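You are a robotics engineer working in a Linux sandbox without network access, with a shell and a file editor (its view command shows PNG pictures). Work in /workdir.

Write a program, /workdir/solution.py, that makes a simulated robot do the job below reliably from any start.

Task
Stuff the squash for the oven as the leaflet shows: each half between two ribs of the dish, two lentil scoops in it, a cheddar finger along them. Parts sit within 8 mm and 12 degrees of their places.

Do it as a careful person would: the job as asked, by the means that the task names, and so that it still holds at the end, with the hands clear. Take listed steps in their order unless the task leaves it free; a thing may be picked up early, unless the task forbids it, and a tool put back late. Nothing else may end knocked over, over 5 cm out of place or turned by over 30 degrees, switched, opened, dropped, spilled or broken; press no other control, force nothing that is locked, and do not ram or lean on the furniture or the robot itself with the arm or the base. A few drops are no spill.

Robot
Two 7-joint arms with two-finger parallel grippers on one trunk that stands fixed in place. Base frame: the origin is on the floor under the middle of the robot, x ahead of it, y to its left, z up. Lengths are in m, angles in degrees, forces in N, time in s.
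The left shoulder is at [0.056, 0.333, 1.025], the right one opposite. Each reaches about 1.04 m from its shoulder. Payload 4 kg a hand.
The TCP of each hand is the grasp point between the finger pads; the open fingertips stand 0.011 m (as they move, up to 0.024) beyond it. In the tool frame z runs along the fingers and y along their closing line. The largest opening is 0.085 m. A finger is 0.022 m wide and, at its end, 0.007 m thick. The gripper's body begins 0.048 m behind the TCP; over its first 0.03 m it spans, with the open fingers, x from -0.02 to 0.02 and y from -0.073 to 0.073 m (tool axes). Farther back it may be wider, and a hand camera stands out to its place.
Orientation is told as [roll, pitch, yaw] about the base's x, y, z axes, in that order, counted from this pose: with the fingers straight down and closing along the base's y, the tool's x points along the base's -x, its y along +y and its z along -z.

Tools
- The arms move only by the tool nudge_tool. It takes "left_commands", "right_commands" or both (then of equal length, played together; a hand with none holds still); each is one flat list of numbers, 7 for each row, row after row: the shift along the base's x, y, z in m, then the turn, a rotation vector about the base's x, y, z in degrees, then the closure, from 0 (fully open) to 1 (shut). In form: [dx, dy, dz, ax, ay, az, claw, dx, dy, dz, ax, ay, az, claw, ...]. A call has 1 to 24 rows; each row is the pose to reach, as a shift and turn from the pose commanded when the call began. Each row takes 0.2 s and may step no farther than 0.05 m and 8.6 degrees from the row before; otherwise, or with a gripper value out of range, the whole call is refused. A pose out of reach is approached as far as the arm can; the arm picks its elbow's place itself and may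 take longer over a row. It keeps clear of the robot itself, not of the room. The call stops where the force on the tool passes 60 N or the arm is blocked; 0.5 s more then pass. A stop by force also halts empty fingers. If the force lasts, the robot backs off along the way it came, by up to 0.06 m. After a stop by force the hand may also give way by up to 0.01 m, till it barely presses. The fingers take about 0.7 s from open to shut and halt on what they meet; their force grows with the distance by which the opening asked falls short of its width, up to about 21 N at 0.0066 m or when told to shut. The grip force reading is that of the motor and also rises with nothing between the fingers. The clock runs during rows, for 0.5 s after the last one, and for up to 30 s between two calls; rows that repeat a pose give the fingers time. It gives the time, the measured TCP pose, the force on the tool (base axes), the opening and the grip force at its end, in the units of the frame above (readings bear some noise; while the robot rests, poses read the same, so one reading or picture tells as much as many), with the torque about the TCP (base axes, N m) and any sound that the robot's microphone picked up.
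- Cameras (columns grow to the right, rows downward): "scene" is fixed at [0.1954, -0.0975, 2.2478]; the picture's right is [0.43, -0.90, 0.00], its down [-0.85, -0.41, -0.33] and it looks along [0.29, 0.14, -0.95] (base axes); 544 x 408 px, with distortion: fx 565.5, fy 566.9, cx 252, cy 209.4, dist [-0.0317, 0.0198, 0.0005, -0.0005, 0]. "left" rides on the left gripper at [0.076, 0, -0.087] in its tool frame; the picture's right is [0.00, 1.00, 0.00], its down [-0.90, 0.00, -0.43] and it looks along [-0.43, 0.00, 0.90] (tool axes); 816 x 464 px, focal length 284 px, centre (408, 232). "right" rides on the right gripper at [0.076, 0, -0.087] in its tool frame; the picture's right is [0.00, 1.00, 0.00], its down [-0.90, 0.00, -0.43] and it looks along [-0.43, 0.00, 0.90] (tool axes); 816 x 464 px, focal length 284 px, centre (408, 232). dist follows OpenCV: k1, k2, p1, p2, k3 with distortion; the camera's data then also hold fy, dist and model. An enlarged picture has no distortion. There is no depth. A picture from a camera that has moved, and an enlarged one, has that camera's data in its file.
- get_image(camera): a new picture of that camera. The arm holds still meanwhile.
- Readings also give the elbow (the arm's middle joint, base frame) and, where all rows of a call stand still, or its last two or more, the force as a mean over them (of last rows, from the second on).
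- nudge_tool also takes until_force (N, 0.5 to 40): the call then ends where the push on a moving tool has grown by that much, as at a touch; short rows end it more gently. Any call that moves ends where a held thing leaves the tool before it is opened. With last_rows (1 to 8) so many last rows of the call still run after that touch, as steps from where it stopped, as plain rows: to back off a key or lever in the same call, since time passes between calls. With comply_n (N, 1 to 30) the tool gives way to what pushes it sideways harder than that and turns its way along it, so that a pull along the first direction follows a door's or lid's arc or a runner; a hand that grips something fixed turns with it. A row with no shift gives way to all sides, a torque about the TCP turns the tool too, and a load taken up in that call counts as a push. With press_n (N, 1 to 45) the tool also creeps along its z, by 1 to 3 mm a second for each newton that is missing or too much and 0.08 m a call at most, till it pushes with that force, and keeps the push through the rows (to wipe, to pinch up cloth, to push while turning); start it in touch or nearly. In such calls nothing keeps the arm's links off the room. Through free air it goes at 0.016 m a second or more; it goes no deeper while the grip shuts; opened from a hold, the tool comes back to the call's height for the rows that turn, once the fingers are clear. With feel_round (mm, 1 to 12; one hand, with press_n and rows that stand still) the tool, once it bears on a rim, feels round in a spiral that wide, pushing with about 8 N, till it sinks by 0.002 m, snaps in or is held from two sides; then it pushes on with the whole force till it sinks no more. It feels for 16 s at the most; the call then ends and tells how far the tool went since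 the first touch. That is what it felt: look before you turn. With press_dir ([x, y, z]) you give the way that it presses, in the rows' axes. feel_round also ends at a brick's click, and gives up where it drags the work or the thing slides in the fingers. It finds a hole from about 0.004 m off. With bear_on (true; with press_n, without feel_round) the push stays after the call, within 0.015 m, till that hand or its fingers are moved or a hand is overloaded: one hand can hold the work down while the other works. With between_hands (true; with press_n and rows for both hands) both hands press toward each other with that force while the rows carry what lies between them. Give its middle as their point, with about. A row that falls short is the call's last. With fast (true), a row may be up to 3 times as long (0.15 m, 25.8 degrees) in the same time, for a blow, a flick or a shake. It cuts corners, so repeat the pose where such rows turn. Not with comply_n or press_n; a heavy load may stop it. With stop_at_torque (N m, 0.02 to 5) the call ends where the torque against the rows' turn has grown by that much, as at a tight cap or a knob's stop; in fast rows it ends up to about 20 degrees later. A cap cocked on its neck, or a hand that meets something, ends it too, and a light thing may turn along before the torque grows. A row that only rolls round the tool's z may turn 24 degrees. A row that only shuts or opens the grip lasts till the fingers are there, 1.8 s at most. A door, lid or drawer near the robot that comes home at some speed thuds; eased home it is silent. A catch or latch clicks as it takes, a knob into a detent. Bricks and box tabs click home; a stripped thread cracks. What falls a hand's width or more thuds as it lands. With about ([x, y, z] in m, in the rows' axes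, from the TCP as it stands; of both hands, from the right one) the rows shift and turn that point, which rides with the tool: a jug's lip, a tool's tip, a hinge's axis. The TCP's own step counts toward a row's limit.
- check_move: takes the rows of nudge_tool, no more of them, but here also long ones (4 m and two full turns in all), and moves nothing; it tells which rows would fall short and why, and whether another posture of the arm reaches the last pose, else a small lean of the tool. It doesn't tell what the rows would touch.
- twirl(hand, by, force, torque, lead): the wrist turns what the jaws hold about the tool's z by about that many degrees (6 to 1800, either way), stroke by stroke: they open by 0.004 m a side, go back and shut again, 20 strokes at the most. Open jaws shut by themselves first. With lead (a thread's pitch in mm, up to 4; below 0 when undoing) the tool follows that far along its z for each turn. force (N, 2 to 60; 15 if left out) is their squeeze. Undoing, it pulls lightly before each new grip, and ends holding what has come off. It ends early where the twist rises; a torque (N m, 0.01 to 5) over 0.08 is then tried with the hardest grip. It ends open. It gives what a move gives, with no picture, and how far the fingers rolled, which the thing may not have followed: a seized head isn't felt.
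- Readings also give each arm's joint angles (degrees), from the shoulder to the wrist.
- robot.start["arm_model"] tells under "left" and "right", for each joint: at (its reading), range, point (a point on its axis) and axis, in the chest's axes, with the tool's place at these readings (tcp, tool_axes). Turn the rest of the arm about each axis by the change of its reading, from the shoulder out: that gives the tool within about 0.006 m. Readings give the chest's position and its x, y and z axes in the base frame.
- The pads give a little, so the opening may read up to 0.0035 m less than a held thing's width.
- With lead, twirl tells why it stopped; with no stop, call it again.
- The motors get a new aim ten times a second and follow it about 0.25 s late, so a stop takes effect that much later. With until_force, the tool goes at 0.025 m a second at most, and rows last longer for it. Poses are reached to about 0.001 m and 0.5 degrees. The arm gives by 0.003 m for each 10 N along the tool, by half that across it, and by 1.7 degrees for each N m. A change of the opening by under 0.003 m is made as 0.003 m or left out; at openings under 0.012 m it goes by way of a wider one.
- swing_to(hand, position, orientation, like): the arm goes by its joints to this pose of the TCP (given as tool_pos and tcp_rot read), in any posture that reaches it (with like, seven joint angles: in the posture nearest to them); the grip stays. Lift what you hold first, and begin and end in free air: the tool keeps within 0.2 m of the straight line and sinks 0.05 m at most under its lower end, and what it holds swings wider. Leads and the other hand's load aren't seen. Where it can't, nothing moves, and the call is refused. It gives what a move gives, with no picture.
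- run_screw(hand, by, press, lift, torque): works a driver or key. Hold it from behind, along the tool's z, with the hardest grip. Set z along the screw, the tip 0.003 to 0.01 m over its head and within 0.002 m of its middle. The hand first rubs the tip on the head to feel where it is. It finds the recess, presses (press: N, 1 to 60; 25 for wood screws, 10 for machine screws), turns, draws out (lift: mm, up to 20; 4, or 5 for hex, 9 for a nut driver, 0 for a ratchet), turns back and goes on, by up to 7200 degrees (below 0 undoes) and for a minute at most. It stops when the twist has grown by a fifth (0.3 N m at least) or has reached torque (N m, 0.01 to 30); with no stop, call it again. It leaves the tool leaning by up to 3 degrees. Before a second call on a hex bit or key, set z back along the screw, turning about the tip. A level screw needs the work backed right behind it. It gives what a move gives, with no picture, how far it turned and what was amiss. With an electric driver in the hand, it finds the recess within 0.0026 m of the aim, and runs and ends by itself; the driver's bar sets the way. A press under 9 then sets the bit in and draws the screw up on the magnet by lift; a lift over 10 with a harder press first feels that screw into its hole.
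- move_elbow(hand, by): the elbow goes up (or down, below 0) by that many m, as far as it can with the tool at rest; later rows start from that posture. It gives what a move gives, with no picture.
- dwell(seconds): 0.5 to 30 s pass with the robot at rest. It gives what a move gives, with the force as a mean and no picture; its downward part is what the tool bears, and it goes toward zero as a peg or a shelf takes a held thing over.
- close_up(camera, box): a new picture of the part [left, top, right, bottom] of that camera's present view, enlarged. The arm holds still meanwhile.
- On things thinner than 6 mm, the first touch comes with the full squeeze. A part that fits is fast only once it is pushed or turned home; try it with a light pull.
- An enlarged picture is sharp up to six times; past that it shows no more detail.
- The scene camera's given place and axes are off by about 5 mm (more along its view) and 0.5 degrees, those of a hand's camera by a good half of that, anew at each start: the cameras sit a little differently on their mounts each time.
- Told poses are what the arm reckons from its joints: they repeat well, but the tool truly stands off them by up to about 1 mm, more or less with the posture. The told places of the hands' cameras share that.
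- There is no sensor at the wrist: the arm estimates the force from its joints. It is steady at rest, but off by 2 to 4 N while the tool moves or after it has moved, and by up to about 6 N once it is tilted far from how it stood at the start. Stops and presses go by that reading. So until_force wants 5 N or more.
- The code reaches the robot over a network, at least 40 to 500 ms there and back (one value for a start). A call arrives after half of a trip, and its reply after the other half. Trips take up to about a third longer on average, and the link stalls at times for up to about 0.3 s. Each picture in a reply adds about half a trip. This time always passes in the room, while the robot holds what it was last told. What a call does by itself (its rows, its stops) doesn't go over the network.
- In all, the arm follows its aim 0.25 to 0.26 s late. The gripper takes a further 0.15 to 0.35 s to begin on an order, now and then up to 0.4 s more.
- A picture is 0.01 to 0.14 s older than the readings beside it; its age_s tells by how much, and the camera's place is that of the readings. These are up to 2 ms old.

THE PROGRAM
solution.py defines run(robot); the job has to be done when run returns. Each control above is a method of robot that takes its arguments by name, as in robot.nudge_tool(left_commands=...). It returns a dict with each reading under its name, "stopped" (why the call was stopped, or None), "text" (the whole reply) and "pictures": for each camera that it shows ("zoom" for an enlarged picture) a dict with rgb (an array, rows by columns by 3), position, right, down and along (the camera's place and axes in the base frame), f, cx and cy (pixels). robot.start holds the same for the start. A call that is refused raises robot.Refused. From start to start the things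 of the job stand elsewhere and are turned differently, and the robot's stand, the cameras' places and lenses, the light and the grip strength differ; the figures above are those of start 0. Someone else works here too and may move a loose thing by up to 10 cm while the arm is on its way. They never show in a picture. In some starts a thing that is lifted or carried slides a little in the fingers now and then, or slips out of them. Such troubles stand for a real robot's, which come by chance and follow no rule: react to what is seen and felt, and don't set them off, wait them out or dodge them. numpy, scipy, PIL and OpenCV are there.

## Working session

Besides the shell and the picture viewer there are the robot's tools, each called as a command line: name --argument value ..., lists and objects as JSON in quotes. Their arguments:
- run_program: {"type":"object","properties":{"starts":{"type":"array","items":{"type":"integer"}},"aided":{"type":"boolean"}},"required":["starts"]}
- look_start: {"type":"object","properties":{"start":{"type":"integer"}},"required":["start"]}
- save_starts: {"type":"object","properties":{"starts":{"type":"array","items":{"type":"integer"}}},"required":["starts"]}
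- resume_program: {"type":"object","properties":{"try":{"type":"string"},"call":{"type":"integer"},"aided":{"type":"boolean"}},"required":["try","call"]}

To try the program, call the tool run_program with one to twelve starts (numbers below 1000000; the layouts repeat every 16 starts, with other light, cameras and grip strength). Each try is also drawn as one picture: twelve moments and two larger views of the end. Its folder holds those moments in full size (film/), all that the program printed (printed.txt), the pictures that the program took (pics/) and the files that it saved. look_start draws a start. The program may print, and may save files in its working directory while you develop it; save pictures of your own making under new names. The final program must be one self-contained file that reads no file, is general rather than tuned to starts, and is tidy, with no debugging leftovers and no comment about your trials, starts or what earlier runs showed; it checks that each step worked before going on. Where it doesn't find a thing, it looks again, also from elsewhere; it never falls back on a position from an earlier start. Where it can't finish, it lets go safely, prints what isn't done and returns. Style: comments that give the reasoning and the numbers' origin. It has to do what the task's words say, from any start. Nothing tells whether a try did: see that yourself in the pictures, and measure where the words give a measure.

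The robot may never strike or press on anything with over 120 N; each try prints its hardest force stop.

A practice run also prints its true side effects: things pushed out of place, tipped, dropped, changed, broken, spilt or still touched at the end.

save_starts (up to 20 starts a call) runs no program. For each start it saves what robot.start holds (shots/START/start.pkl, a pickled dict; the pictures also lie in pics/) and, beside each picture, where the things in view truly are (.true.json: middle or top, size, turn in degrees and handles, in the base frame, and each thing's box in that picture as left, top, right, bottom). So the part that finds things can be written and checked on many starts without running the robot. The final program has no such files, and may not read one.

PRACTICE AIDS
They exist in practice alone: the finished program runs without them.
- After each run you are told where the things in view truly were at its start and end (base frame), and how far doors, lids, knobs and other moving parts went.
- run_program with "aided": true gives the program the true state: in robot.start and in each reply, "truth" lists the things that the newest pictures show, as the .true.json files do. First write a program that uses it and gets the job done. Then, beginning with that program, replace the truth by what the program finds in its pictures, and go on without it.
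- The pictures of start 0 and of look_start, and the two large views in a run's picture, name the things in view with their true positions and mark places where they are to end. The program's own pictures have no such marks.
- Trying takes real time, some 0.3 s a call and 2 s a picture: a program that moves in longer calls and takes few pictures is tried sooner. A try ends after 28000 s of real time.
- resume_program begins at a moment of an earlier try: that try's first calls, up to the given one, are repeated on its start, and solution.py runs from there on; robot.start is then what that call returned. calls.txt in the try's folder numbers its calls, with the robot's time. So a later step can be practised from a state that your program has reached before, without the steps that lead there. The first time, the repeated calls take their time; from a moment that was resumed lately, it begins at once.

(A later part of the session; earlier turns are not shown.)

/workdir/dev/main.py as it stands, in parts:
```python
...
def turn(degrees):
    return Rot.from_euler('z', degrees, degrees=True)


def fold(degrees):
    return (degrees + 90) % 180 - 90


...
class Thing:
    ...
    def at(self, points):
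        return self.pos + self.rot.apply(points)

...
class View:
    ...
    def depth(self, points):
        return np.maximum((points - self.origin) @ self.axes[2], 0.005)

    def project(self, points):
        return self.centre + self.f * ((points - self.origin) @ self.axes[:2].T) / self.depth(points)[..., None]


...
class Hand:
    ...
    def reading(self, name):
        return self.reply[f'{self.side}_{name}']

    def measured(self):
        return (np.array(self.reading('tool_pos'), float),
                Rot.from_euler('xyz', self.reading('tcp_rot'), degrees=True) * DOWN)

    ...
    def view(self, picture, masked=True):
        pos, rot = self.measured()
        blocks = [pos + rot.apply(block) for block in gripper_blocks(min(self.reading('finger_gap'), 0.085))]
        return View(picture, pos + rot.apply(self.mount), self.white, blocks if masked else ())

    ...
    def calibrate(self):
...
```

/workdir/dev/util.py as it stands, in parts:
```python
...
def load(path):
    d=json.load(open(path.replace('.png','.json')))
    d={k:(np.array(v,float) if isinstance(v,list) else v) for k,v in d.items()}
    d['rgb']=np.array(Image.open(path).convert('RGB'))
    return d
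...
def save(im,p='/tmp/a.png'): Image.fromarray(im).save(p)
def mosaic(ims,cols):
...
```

```bash
cd /workdir && ls runs/013_start1 runs/013_start1/pics | head -40; cut -c1-330 runs/013_start1/log.txt | head -90; cat dev/mot.py | head -30
```

```text
runs/013_start1:
calls.txt
film
film.png
log.txt
out.pkl
pics
printed.txt
solution.py

runs/013_start1/pics:
000_left.json
000_left.png
000_right.json
000_right.png
000_scene.json
000_scene.png
010_right.json
010_right.png
014_left.json
014_left.png
017_left.json
017_left.png
019_left.json
019_left.png
022_left.json
022_left.png
026_right.json
026_right.png
030_left.json
030_left.png
033_left.json
033_left.png
041_left.json
041_left.png
044_left.json
044_left.png
051_left.json
051_left.png
053_left.json
7 22s calibrate right [-0.9  1.6  4.8] 0.8091 [220. 217. 213.]
10 30s calibrate left [-0.2 -1.6 -3.7] 0.8173 [209. 201. 194.]
12 32s dish search <dish 694.2 -100.6 761.2 y-0.0 t0 m0.89 s1.00 err 0.2 -0.6 1.2 -0.0>
14 36s inspect
19 48s survey <half 712.0 88.3 761.2 y0.5 t0 m1.00 s1.00 err -0.0 -0.7 1.2 0.5> <half 711.6 254.8 761.2 y0.2 t0 m1.00 s1.00 err -0.4 -0.2 1.2 0.2> <finge 602.6 224.8 761.2 y89.9 t0 m1.00 s1.00 err 0.6 -0.2 1.2 -0.1> <finge 589.1 103.6 761.2 y-24.4 t0 m1.00 s1.00 err 0.1 -0.4 1.2 -0.4> <scoop 674.5 -434.2 761.2 y0.0 t0 m1.00 s1.0
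24 59s poised [left h0 l30 low12.0 o70] <half 712.3 88.1 761.4 y0.1 t0 m1.00 s1.00 err 0.3 -0.9 1.4 0.1> both <half 712.7 88.4 761.8 y-0.1 t0 m1.00 s1.00 err 0.7 -0.6 1.8 -0.1> close <half 712.9 88.6 761.5 y-0.1 t0 m1.00 s1.00 err 0.9 -0.4 1.5 -0.1>
27 65s grip 0.056 5.9
30 71s held <half 695.2 -183.7 803.4 y-0.1 t0 m0.00 s0.00 err 0.2 -0.7 2.4 -0.1> <half 695.6 -184.0 803.1 y-0.0 t0 m0.99 s0.64 err 0.6 -1.0 2.1 -0.0> free <half 695.8 -183.3 803.4 y-0.1 t4 m0.98 s0.66 err -0.3 -0.7 2.3 -0.1> 0.056 5.7
33 76s held <half 693.1 -185.5 767.2 y-0.2 t0 m0.00 s0.00 err 1.1 -0.5 1.2 -0.2> <half 692.9 -185.4 767.2 y0.2 t0 m0.98 s0.64 err 0.8 -0.4 1.2 0.2> free <half 692.9 -185.7 767.5 y0.1 t2 m0.98 s0.66 err 0.3 -0.5 1.4 0.1> 0.056 5.8
38 83s after <half 694.9 -184.0 766.4 y0.2 t0 m0.00 s0.00 err 1.9 -2.0 1.4 0.2> <half 692.7 -182.5 767.0 y0.0 t0 m1.00 s1.00 err -0.3 -0.5 2.0 0.0>
42 90s poised [left h0 l30 low12.0 o70] <half 712.1 171.8 761.9 y0.1 t0 m1.00 s1.00 err 0.1 -0.2 1.9 0.1> both <half 712.4 171.7 762.3 y0.2 t0 m1.00 s1.00 err 0.4 -0.3 2.3 0.2> close <half 712.6 171.7 762.1 y0.2 t0 m1.00 s1.00 err 0.6 -0.3 2.1 0.2>
45 96s grip 0.056 5.3
48 102s held <half 694.4 -101.7 809.2 y0.1 t0 m0.00 s0.00 err 0.3 -0.7 2.2 0.1> <half 694.5 -101.8 809.1 y0.1 t0 m1.00 s0.64 err 0.4 -0.8 2.1 0.1> free <half 694.5 -101.7 809.6 y0.0 t4 m1.00 s0.64 err -0.5 -0.8 2.6 0.0> 0.056 5
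50 106s held <half 693.7 -100.7 767.3 y0.1 t0 m0.00 s0.00 err 0.7 -0.7 1.3 0.1> <half 693.8 -100.8 767.3 y0.2 t0 m1.00 s0.63 err 0.8 -0.8 1.3 0.2> free <half 693.9 -101.5 767.9 y0.0 t4 m1.00 s0.64 err -0.1 -1.0 1.9 0.0> 0.056 4.8
53 111s after <half 694.5 -101.0 766.5 y-0.0 t0 m0.00 s0.00 err 1.5 -1.0 1.5 -0.0> <half 693.4 -101.0 767.2 y0.1 t0 m1.00 s1.00 err 0.3 -1.0 2.2 0.1>
57 117s poised [left h0 l30 low12.0 o70] <half 712.4 254.5 762.2 y0.0 t0 m1.00 s1.00 err 0.4 -0.5 2.2 0.0> both <half 712.9 254.4 762.7 y0.1 t0 m1.00 s1.00 err 0.9 -0.6 2.7 0.1> close <half 713.2 254.4 762.4 y0.1 t0 m1.00 s1.00 err 1.2 -0.6 2.4 0.1>
60 124s grip 0.056 4.9
63 130s held <half 694.0 -18.7 808.2 y0.3 t0 m0.00 s0.00 err 1.0 -0.7 1.2 0.3> <half 693.7 -19.0 808.1 y-0.3 t0 m1.00 s0.64 err 0.7 -1.1 1.1 -0.3> free <half 693.8 -19.2 808.4 y-0.3 t3 m1.00 s0.63 err -0.1 -1.1 1.4 -0.3> 0.056 5.1
66 135s held <half 693.3 -16.4 769.0 y0.2 t0 m0.00 s0.00 err 1.3 -0.4 2.0 0.2> <half 693.1 -16.2 768.9 y-0.3 t0 m0.98 s0.64 err 1.1 -0.2 1.9 -0.3> free <half 693.3 -15.6 769.3 y-0.2 t4 m1.00 s0.63 err 0.4 0.0 2.3 -0.2> 0.056 5.1
71 143s after <half 695.6 -17.7 766.8 y-0.3 t0 m0.00 s0.00 err 3.6 0.3 1.8 -0.3> <half 692.1 -18.5 767.3 y0.2 t0 m1.00 s1.00 err 0.1 -0.5 2.3 0.2>
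76 155s poised [right h-30 l30 low4.0 o45] <scoop 748.2 -294.3 762.2 y0.0 t0 m1.00 s1.00 err 1.2 0.7 2.2> both <scoop 747.9 -295.1 760.1 y-0.0 t0 m0.99 s1.00 err 0.9 -0.1 0.1> close <scoop 747.8 -295.5 762.2 y0.0 t0 m0.97 s1.00 err 0.8 -0.5 2.2>
79 162s grip 0.0304 5.7
82 167s base <half 693.1 -16.8 767.3 y-0.2 t0 m1.00 s0.32 err 1.1 1.2 2.3 -0.2>
82 167s held <scoop 709.8 -18.4 808.5 y0.2 t0 m0.00 s0.00 err 0.7 0.5 1.5> <scoop 710.0 -17.8 808.4 y0.2 t0 m0.87 s0.63 err 1.0 1.2 1.4> free <scoop 709.9 -18.0 801.9 y0.2 t0 m0.84 s0.67 err 0.9 1.0 -5.1> 0.0304 6
84 170s base <half 693.2 -16.1 767.3 y-0.9 t0 m1.00 s0.27 err 1.2 1.9 2.3 -0.9>
84 170s held <scoop 710.8 -16.7 794.6 y-0.3 t0 m0.00 s0.00 err 0.8 1.3 1.6> <scoop 710.9 -17.1 794.6 y-0.2 t0 m0.89 s0.62 err 0.9 0.9 1.6> free <scoop 710.8 -17.1 793.2 y-0.2 t0 m0.90 s0.63 err 0.8 0.9 0.2> 0.0304 6
87 175s after <scoop 711.1 -16.8 779.1 y0.6 t0 m0.00 s0.00 err 1.1 1.2 2.1> <scoop 710.9 -17.0 779.1 y0.0 t0 m0.96 s1.00 err 0.9 1.0 2.1> <half 693.1 -17.0 767.0 y0.6 t0 m1.00 s0.80 err 1.1 1.0 2.0 0.6>
91 182s poised [right h0 l30 low4.0 o45] <scoop 661.1 -307.5 762.0 y-0.0 t0 m1.00 s1.00 err 1.1 0.5 2.0> both <scoop 660.9 -307.7 762.0 y0.0 t0 m1.00 s1.00 err 0.9 0.3 2.0> close <scoop 660.9 -307.9 762.0 y-0.0 t0 m1.00 s1.00 err 0.9 0.1 2.0>
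94 188s grip 0.0308 5.2
97 194s base <half 693.0 -16.6 767.0 y0.7 t0 m1.00 s0.68 err 1.0 1.4 2.0 0.7>
97 194s held <scoop 674.3 -17.2 816.9 y0.7 t0 m0.00 s0.00 err 1.3 0.9 1.9> <scoop 674.3 -16.6 816.8 y0.6 t0 m0.89 s0.62 err 1.3 1.5 1.8> free <scoop 673.8 -16.7 811.7 y0.7 t0 m1.00 s0.66 err 0.8 1.3 -3.3> 0.0304 5.3
99 197s base <half 692.8 -17.0 766.9 y0.5 t0 m1.00 s0.67 err 0.8 1.0 1.9 0.5>
99 197s held <scoop 675.3 -16.8 793.9 y0.7 t0 m0.00 s0.00 err 0.3 1.2 1.9> <scoop 675.2 -17.3 793.8 y0.7 t0 m0.86 s0.63 err 0.2 0.7 1.8> free <scoop 674.8 -17.4 789.8 y0.7 t0 m0.97 s0.67 err -0.2 0.6 -2.2> 0.0304 5.2
102 202s dish not where it was <dish 696.7 -97.4 761.6 y0.3 t0 m0.53 s0.86 err 2.7 2.6 1.6 0.3>
102 202s after <scoop 674.8 -16.6 779.0 y0.5 t0 m0.00 s0.00 err 0.8 1.4 2.0> <half 692.8 -16.5 767.1 y0.5 t0 m1.00 s1.00 err 0.8 1.5 2.1 0.5> <scoop 675.4 -16.6 779.0 y0.0 t0 m0.91 s1.00 err 1.4 1.4 2.0> <scoop 711.2 -16.4 779.0 y-0.0 t0 m0.75 s1.00 err 1.2 1.6 2.0>
106 209s poised [right h0 l30 low4.0 o45] <scoop 755.0 -345.2 762.0 y0.0 t0 m1.00 s1.00 err 1.0 0.8 2.0> both <scoop 754.9 -345.6 761.8 y-0.0 t0 m1.00 s1.00 err 0.9 0.4 1.8> close <scoop 754.8 -345.9 761.9 y-0.0 t0 m1.00 s1.00 err 0.8 0.1 1.9>
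109 216s grip 0.0304 4.9
112 221s base <half 694.7 -99.1 767.2 y0.7 t0 m1.00 s0.36 err 1.7 0.9 2.2 0.7>
112 221s held <scoop 711.9 -100.4 817.6 y0.2 t0 m0.00 s0.00 err 0.9 0.7 3.1> <scoop 713.2 -100.3 817.4 y0.2 t0 m0.82 s0.64 err 2.1 0.7 2.9> free <scoop 712.9 -100.4 810.0 y0.2 t0 m0.89 s0.67 err 1.9 0.7 -4.5> 0.0304 5.1
114 224s base <half 694.2 -98.7 767.2 y-1.0 t0 m1.00 s0.27 err 1.2 1.3 2.2 -1.0>
114 224s held <scoop 712.5 -99.8 794.1 y0.7 t0 m0.00 s0.00 err 1.4 0.3 2.1> <scoop 712.4 -99.1 794.0 y0.7 t0 m0.79 s0.63 err 1.3 0.9 2.0> free <scoop 712.2 -99.7 789.6 y0.7 t0 m0.83 s0.64 err 1.2 0.3 -2.4> 0.0304 5.4
117 229s after <scoop 711.9 -99.3 778.9 y0.5 t0 m0.00 s0.00 err 0.9 0.7 1.9> <scoop 711.6 -99.1 779.0 y0.0 t0 m0.88 s1.00 err 0.6 0.9 2.0> <half 693.9 -99.5 766.9 y0.5 t0 m1.00 s0.84 err 0.9 0.5 1.9 0.5>
121 235s poised [right h0 l30 low4.0 o45] <scoop 673.1 -364.5 761.9 y0.0 t0 m1.00 s1.00 err 1.1 0.5 1.9> both <scoop 673.1 -364.7 761.5 y0.0 t0 m1.00 s1.00 err 1.1 0.3 1.5> close <scoop 673.0 -364.8 761.9 y-0.0 t0 m1.00 s1.00 err 1.0 0.2 1.9>
124 242s grip 0.0308 5.7
127 248s base <half 694.3 -99.1 766.9 y0.5 t0 m1.00 s0.68 err 1.3 0.9 1.9 0.5>
127 248s held <scoop 675.3 -99.4 816.2 y0.5 t0 m0.00 s0.00 err 0.3 0.6 1.2> <scoop 676.0 -98.8 816.1 y0.5 t0 m0.88 s0.66 err 1.1 1.2 1.1> free <scoop 675.7 -99.6 808.1 y0.5 t0 m0.79 s0.70 err 0.7 0.4 -6.9> 0.0308 6.2
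129 250s base <half 694.2 -99.3 766.8 y0.1 t0 m1.00 s0.68 err 1.2 0.7 1.8 0.1>
129 250s held <scoop 676.5 -99.4 793.5 y0.5 t0 m0.00 s0.00 err 1.6 1.6 1.5> <scoop 676.4 -100.3 793.4 y0.5 t0 m0.87 s0.64 err 1.4 0.7 1.4> free <scoop 676.1 -100.3 788.3 y0.5 t0 m0.89 s0.68 err 1.2 0.7 -3.7> 0.0308 5.3
132 255s after <scoop 675.3 -99.2 778.8 y0.3 t0 m0.00 s0.00 err 0.3 1.8 1.8> <half 693.3 -99.1 766.9 y0.3 t0 m1.00 s1.00 err 0.3 0.9 1.9 0.3> <scoop 675.8 -99.6 778.9 y0.0 t0 m0.91 s1.00 err 0.8 1.4 1.9> <scoop 715.3 -97.1 778.9 y-0.0 t0 m0.75 s1.00 err 4.3 2.9 1.9>
136 262s poised [right h0 l30 low4.0 o45] <scoop 736.3 -428.5 761.8 y-0.0 t0 m1.00 s1.00 err 1.3 0.5 1.8> both <scoop 735.8 -428.5 762.4 y-0.0 t0 m1.00 s1.00 err 0.8 0.5 2.4> close <scoop 735.6 -428.5 761.8 y-0.0 t0 m1.00 s1.00 err 0.6 0.5 1.8>
139 269s grip 0.0304 5.1
142 274s base <half 694.5 -181.8 767.0 y0.6 t0 m1.00 s0.37 err 1.5 0.2 2.0 0.6>
142 274s held <scoop 710.6 -182.8 816.9 y0.0 t0 m0.00 s0.00 err 0.6 0.2 1.9> <scoop 711.5 -182.3 816.8 y-0.0 t0 m0.79 s0.64 err 1.5 0.7 1.8> free <scoop 711.1 -182.6 810.6 y-0.0 t0 m0.81 s0.64 err 1.1 0.4 -4.4> 0.0304 4.4
144 277s base <half 694.1 -180.7 767.0 y-0.8 t0 m1.00 s0.27 err 1.1 1.3 2.0 -0.8>
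144 277s held <scoop 712.1 -181.7 794.3 y0.5 t0 m0.00 s0.00 err 1.1 1.3 1.8> <scoop 712.1 -181.8 794.2 y0.5 t0 m0.87 s0.63 err 1.1 1.2 1.7> free <scoop 712.0 -181.8 789.7 y0.5 t0 m0.76 s0.64 err 1.0 1.2 -2.8> 0.0304 4.6
147 282s after <scoop 711.8 -180.6 778.9 y0.5 t0 m0.00 s0.00 err 0.8 2.4 1.9> <half 693.8 -180.8 766.9 y0.5 t0 m1.00 s0.84 err 0.8 1.2 1.9 0.5> <scoop 712.1 -181.2 778.9 y0.0 t0 m0.81 s1.00 err 1.1 1.8 1.9>
151 288s poised [right h0 l30 low4.0 o45] <scoop 673.2 -435.0 761.9 y0.0 t0 m1.00 s1.00 err 1.2 -0.0 1.9> both <scoop 673.1 -434.9 762.3 y-0.0 t0 m0.99 s1.00 err 1.1 0.1 2.3> close <scoop 673.0 -434.9 761.9 y-0.0 t0 m0.97 s1.00 err 1.0 0.1 1.9>
154 295s grip 0.0304 6.1
157 300s base <half 694.0 -180.7 766.9 y0.4 t0 m1.00 s0.68 err 1.0 1.3 1.9 0.4>
157 300s held <scoop 675.5 -180.7 816.9 y0.6 t0 m0.00 s0.00 err 0.6 1.3 1.9> <scoop 676.1 -180.3 816.8 y0.6 t0 m0.80 s0.63 err 1.1 1.7 1.8> free <scoop 675.9 -180.7 809.4 y0.6 t0 m0.78 s0.67 err 0.9 1.3 -5.6> 0.0304 6.8
159 303s base <half 693.8 -180.7 766.8 y0.3 t0 m1.00 s0.68 err 0.8 1.3 1.8 0.3>
159 303s held <scoop 675.8 -180.7 794.2 y0.6 t0 m0.00 s0.00 err 0.8 1.3 1.2> <scoop 675.6 -181.4 794.1 y0.6 t0 m0.72 s0.63 err 0.6 0.6 1.1> free <scoop 675.8 -181.2 778.6 y0.6 t0 m0.83 s0.73 err 0.9 0.8 -14.4> 0.0304 6.4
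162 308s after <scoop 675.4 -180.8 779.0 y0.3 t0 m0.00 s0.00 err 1.4 1.2 2.0> <half 693.4 -180.7 767.1 y0.3 t0 m1.00 s1.00 err 0.4 1.3 2.1 0.3> <scoop 675.7 -181.2 779.0 y0.0 t0 m0.91 s1.00 err 1.7 0.8 2.0> <scoop 716.8 -179.0 779.0 y-0.0 t0 m0.63 s1.00 err 5.8 4.0 2.0>
167 320s poised [left h-24 l18 low1.2 o42] <finge 589.5 103.0 761.9 y-24.4 t0 m1.00 s1.00 err 0.5 -1.0 1.9 -0.4> both <finge 589.5 103.4 760.6 y-24.1 t0 m0.95 s1.00 err 0.5 -0.6 0.6 -0.1> close <finge 589.8 103.5 761.8 y-24.3 t0 m0.90 s1.00 err 0.8 -0.5 1.8 -0.3>
170 326s grip 0.028 4.8
173 331s base <half 694.3 -101.3 767.0 y0.4 t0 m1.00 s0.64 err 1.3 -1.3 2.0 0.4>
173 331s held <finge 693.3 -99.6 817.4 y0.1 t0 m0.00 s0.00 err 1.2 -0.7 6.4 0.1> <finge 693.2 -99.4 817.2 y-0.8 t0 m0.68 s0.67 err 1.2 -0.4 6.2 -0.8> free <finge 693.1 -103.3 810.2 y2.1 t44 m0.71 s0.82 err 0.5 -0.9 -2.2 2.1> 0.028 5.2
176 335s base <half 694.4 -101.0 767.0 y0.2 t0 m1.00 s0.63 err 1.4 -1.0 2.0 0.2>
176 335s held <finge 694.9 -101.5 809.3 y1.4 t0 m0.00 s0.00 err 0.9 -0.5 5.8 0.4> <finge 695.0 -101.3 809.1 y0.3 t0 m0.68 s0.67 err 1.0 -0.3 5.6 -0.7> free <finge 694.8 -104.5 800.5 y2.3 t36 m0.67 s0.82 err 0.3 -0.6 -3.9 1.3> 0.028 5.2
179 340s after <finge 693.4 -101.1 805.9 y0.3 t0 m0.00 s0.00 err -0.6 -0.1 1.9 -0.7> <finge 693.8 -101.8 806.8 y1.3 t4 m1.00 s1.00 err 0.2 -0.9 2.8 0.3> <half 693.4 -101.1 767.0 y0.3 t0 m1.00 s0.87 err 0.4 -1.1 2.0 0.3>
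184 353s poised [right h90 l18 low1.2 o42] <finge 602.3 -364.2 761.9 y-89.7 t0 m1.00 s1.00 err 0.3 0.8 1.9 0.3> both <finge 602.3 -364.2 760.1 y-89.7 t0 m0.98 s1.00 err 0.3 0.8 0.1 0.3> close <finge 602.3 -364.0 761.7 y-89.7 t0 m0.95 s1.00 err 0.3 1.0 1.7 0.3>
187 359s grip 0.028 3.6
190 366s base <half 694.7 -180.8 767.1 y0.3 t0 m0.82 s0.64 err 1.7 1.2 2.1 0.3>
190 366s held <finge 693.9 -180.6 830.8 y0.2 t0 m0.00 s0.00 err 1.8 0.4 2.3 0.2> <finge 694.0 -180.2 830.6 y0.1 t0 m0.83 s0.66 err 2.0 0.8 2.1 0.1> free <finge 693.6 -180.3 827.8 y0.4 t1 m0.82 s0.67 err 1.7 0.7 -0.7 0.4> 0.028 4.1
192 369s base <half 694.4 -181.4 766.9 y0.4 t0 m1.00 s0.64 err 1.4 0.6 1.9 0.4>
192 369s held <finge 693.7 -181.4 806.2 y0.3 t0 m0.00 s0.00 err 1.7 0.7 2.2 0.3> <finge 693.7 -181.4 806.0 y0.1 t0 m0.82 s0.66 err 1.8 0.6 2.0 0.1> free <finge 693.4 -181.4 803.9 y0.4 t1 m0.81 s0.67 err 1.4 0.5 -0.1 0.4> 0.028 4.1
195 374s after <finge 693.8 -181.2 805.8 y0.4 t0 m0.00 s0.00 err 1.8 0.8 1.8 0.4> <finge 693.3 -181.4 805.8 y0.6 t0 m1.00 s1.00 err 1.3 0.6 1.8 0.6> <half 693.8 -181.2 766.9 y0.4 t0 m1.00 s0.82 err 0.8 0.8 1.9 0.4>
200 385s poised [left h-90 l18 low1.2 o42] <finge 603.1 223.9 761.8 y-89.9 t0 m1.00 s1.00 err 1.1 -1.1 1.8 0.1> both <finge 603.0 224.0 761.2 y89.9 t0 m0.77 s1.00 err 1.0 -1.0 1.2 -0.1> close <finge 602.9 224.2 761.8 y-89.9 t0 m0.54 s1.00 err 0.9 -0.8 1.8 0.1>
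203 391s grip 0.028 4.7
205 396s stopped left stopped in row 5 (left hand): the held thing left the tool; the commanded pose is now the measured one [0.9, 0.6, 1.9]
205 396s TROUBLE <finge 602.4 222.4 762.0 y89.9 t0 m0.83 s1.00 err 0.4 -2.6 2.0 -0.1>
208 400s inspect <scoop 675.7 -181.2 779.0 y0.0 t0 m0.91 s1.00 err 1.7 0.8 2.0> <scoop 716.8 -179.0 779.0 y-0.0 t0 m0.63 s1.00 err 5.8 4.0 2.0> <scoop 675.8 -99.6 778.9 y0.0 t0 m0.91 s1.00 err 0.8 1.4 1.9> <scoop 715.3 -97.1 778.9 y-0.0 t0 m0.75 s1.00 err 4.3 2.9 1.9> <half 692.3 -19.8 766.7 y-0.0 t0 m1.00 s1.00 err 0.3 -1.8 1.7
213 412s survey <scoop 675.7 -181.2 779.0 y0.0 t0 m0.91 s1.00 err 1.7 0.8 2.0> <scoop 716.8 -179.0 779.0 y-0.0 t0 m0.63 s1.00 err 5.8 4.0 2.0> <scoop 675.8 -99.6 778.9 y0.0 t0 m0.91 s1.00 err 0.8 1.4 1.9> <scoop 715.3 -97.1 778.9 y-0.0 t0 m0.75 s1.00 err 4.3 2.9 1.9> <half 692.3 -19.8 766.7 y-0.0 t0 m1.00 s1.00 err 0.3 -1.8 1.7 
215 416s gone <scoop 716.8 -179.0 779.0 y-0.0 t0 m0.63 s1.00 err 5.8 4.0 2.0>
215 416s TROUBLE <scoop 716.8 -179.0 779.0 y-0.0 t0 m0.63 s1.00 err 5.8 4.0 2.0>
218 421s inspect <scoop 675.7 -181.2 779.0 y0.0 t0 m0.91 s1.00 err 1.7 0.8 2.0> <scoop 716.8 -179.0 779.0 y-0.0 t0 m0.63 s1.00 err 5.8 4.0 2.0> <scoop 675.8 -99.6 778.9 y0.0 t0 m0.91 s1.00 err 0.8 1.4 1.9> <scoop 715.3 -97.1 778.9 y-0.0 t0 m0.75 s1.00 err 4.3 2.9 1.9> <half 692.2 -17.5 766.9 y0.9 t0 m1.00 s1.00 err 0.2 0.5 1.9 0
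223 432s survey <scoop 675.7 -181.2 779.0 y0.0 t0 m0.91 s1.00 err 1.7 0.8 2.0> <scoop 716.8 -179.0 779.0 y-0.0 t0 m0.63 s1.00 err 5.8 4.0 2.0> <scoop 675.8 -99.6 778.9 y0.0 t0 m0.91 s1.00 err 0.8 1.4 1.9> <scoop 715.3 -97.1 778.9 y-0.0 t0 m0.75 s1.00 err 4.3 2.9 1.9> <half 692.2 -17.5 766.9 y0.9 t0 m1.00 s1.00 err 0.2 0.5 1.9 0.
227 440s poised [left h-75 l18 low1.2 o42] <finge 618.3 185.2 761.8 y-75.3 t0 m1.00 s1.00 err 1.3 -0.8 1.8 -0.3> both <finge 618.2 185.2 761.0 y-75.3 t0 m0.84 s1.00 err 1.2 -0.8 1.0 -0.3> close <finge 618.1 185.1 761.8 y-75.3 t0 m0.67 s1.00 err 1.1 -0.9 1.8 -0.3>
230 446s grip 0.028 4.3
233 452s base <half 693.4 -19.2 766.9 y0.6 t0 m0.77 s0.67 err 1.4 -1.2 1.9 0.6>
import numpy as np, pickle
from scipy.spatial.transform import Rotation as Rot
DOWN = Rot.from_matrix(np.diag([-1.0, 1.0, -1.0]))
def attitude(heading, lean):
    return Rot.from_euler('z', heading, degrees=True) * Rot.from_euler('y', -lean, degrees=True) * Rot.from_matrix(np.diag([1.0, -1.0, -1.0]))
def tip(gap):
    return 0.011 + np.sqrt(0.0575**2 - (0.037 - (0.085 - gap) / 2)**2) - 0.044
class Hand:
    def __init__(s, robot, side):
        s.robot, s.side = robot, side
        s.last = robot.start; s.sync(); s.claw = 0.0
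    def sync(s):
        s.p = np.array(s.last[s.side + '_tool_pos'], float)
        s.R = Rot.from_euler('xyz', s.last[s.side + '_tcp_rot'], degrees=True) * DOWN
    def get(s, k): return s.last[s.side + '_' + k]
    def show(s, tag=''):
        print(tag, s.side, s.get('tool_pos'), s.get('tcp_rot'), 'F', s.get('wrist_force'), 'gap', s.get('finger_gap'), s.get('finger_force'), 'J', s.get('joint angles'), s.last['stopped'] or '', [(k,v) for k,v in s.last.items() if 'reach' in k or 'sound' in k or 'hear' in k])
    def move(s, p=None, R=None, claw=None, step=0.03, hold=1, **kw):
        p = s.p if p is None else np.array(p, float); R = s.R if R is None else R
        if claw is not None: s.claw = claw
        d = p - s.p; rv = (R * s.R.inv()).as_rotvec(degrees=True)
        n = int(max(np.ceil(np.linalg.norm(d) / step), np.ceil(np.linalg.norm(rv) / 7), 1))
        fr = [i / n for i in range(1, n + 1)] + [1] * hold
        base = 0
        while fr:
            part, fr = fr[:24], fr[24:]
            rows = [float(x) for f in part for x in (*(d * (f - base)), *(rv * (f - base)), s.claw)]
            s.last = s.robot.nudge_tool(**{s.side + '_commands': rows}, **kw)
            base = part[-1]
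            if s.last['stopped']:
```

View /workdir/start0/pics/000_scene.png

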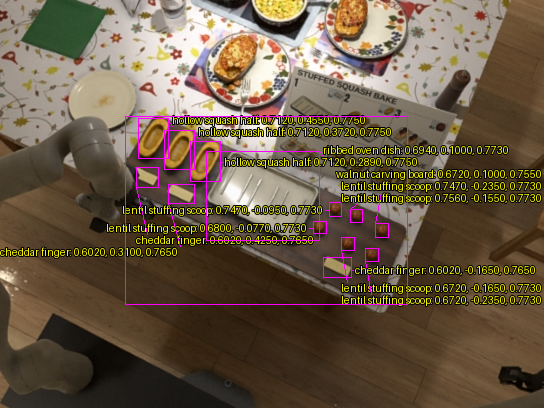

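```bash
cd /workdir && cat > dev/rp.py <<'EOF'
"""replay helpers: build Views from an out.pkl with the program's own code"""
import sys, pickle; sys.path.insert(0,'/workdir/dev')
import numpy as np, cv2
from util import save, mosaic
import main as M
from main import *
class FakeRobot:
    def __init__(s, start): s.start = start
def views(path):
    o = pickle.load(open(path, 'rb')); fr = FakeRobot(o[0]); hands = {s: M.Hand(fr, s) for s in ('left', 'right')}
    out = []; done = set()
    for n, r in enumerate(o):
        if 'left_tool_pos' in r:
            for h in hands.values(): h.reply = r
        if r['call'] == 'get_image':
            side = r['args']['camera']
            if side not in hands: continue
            h = hands[side]; pic = r['pictures'][side]
            if side not in done:
                h.picture = lambda pic=pic: pic
                if h.calibrate(): done.add(side)
            pos, rot = h.measured()
            out.append(dict(n=n, side=side, pic=pic, mk=(lambda h=h, pic=pic, reply=h.reply: (setattr(h, 'reply', reply), h.view(pic))[1]), pos=pos, rot=rot, gap=h.reading('finger_gap'), force=h.reading('finger_force'), truth=r.get('truth')))
    return out
KEY = {'half': M.HALF, 'scoop': M.SCOOP, 'finger': M.CHEDDAR, 'dish': M.DISH}
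def truths(f):
    out = []
    for t in f['truth'] or []:
        k = KEY.get(t['name'].split()[-1])
        if k is None: continue
        z = sum(t['foot_top_z']) / 2 - k.height / 2
        th = M.Thing(k, np.array([*t['centre'][:2], z]), M.turn(M.fold(t['yaw'] + 90))); th.tt = t['tilt']; out.append(th)
    return out
def draw(im, view, thing, col=(0, 255, 0), S=1):
    for rings in thing.kind.bodies:
        uv = (view.project(thing.at(np.concatenate(rings))) + 0.5) * S - 0.5
        cv2.polylines(im, [cv2.convexHull(np.round(uv * 16).astype(np.int32))], True, col, 1, cv2.LINE_AA, shift=4)
def crop(im, view, pos, r=0.07, size=400):
    c = view.project(np.asarray(pos)[None])[0]; h = max(r * view.f / view.depth(np.asarray(pos)[None])[0], 10)
    A = np.array([[size / 2 / h, 0, size / 2 - c[0] * size / 2 / h], [0, size / 2 / h, size / 2 - c[1] * size / 2 / h]])
    return cv2.warpAffine(im, A, (size, size), flags=cv2.INTER_CUBIC)
EOF
cat > /tmp/a.py <<'EOF'
import sys; sys.path.insert(0,'/workdir/dev')
from rp import *
F=views('/workdir/runs/013_start1/out.pkl')
print([f['n'] for f in F])
ims=[]
for n in (132,162,173,176,179,200,208,233):
    f=[f for f in F if f['n']==n][0]; v=f['mk']()
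    ims.append(f['pic']['rgb'])
save(mosaic(ims,2))
print(F[5]['truth'][0])
EOF
python3 /tmp/a.py
```

```text
[7, 10, 12, 14, 16, 19, 22, 24, 30, 33, 38, 40, 42, 48, 50, 53, 55, 57, 63, 66, 71, 74, 76, 82, 84, 87, 89, 91, 97, 99, 102, 104, 106, 112, 114, 117, 119, 121, 127, 129, 132, 134, 136, 142, 144, 147, 149, 151, 157, 159, 162, 165, 167, 173, 176, 179, 182, 184, 190, 192, 195, 198, 200, 208, 210, 213, 215, 218, 220, 223, 225, 227, 233, 235, 240, 242, 244, 247, 249, 252, 254, 257, 259, 262]
{'name': 'hollow squash half', 'centre': [0.712, 0.255, 0.775], 'size': [0.056, 0.125, 0.031], 'yaw': -90.0, 'tilt': 0, 'foot_top_z': [0.76, 0.791]}
```

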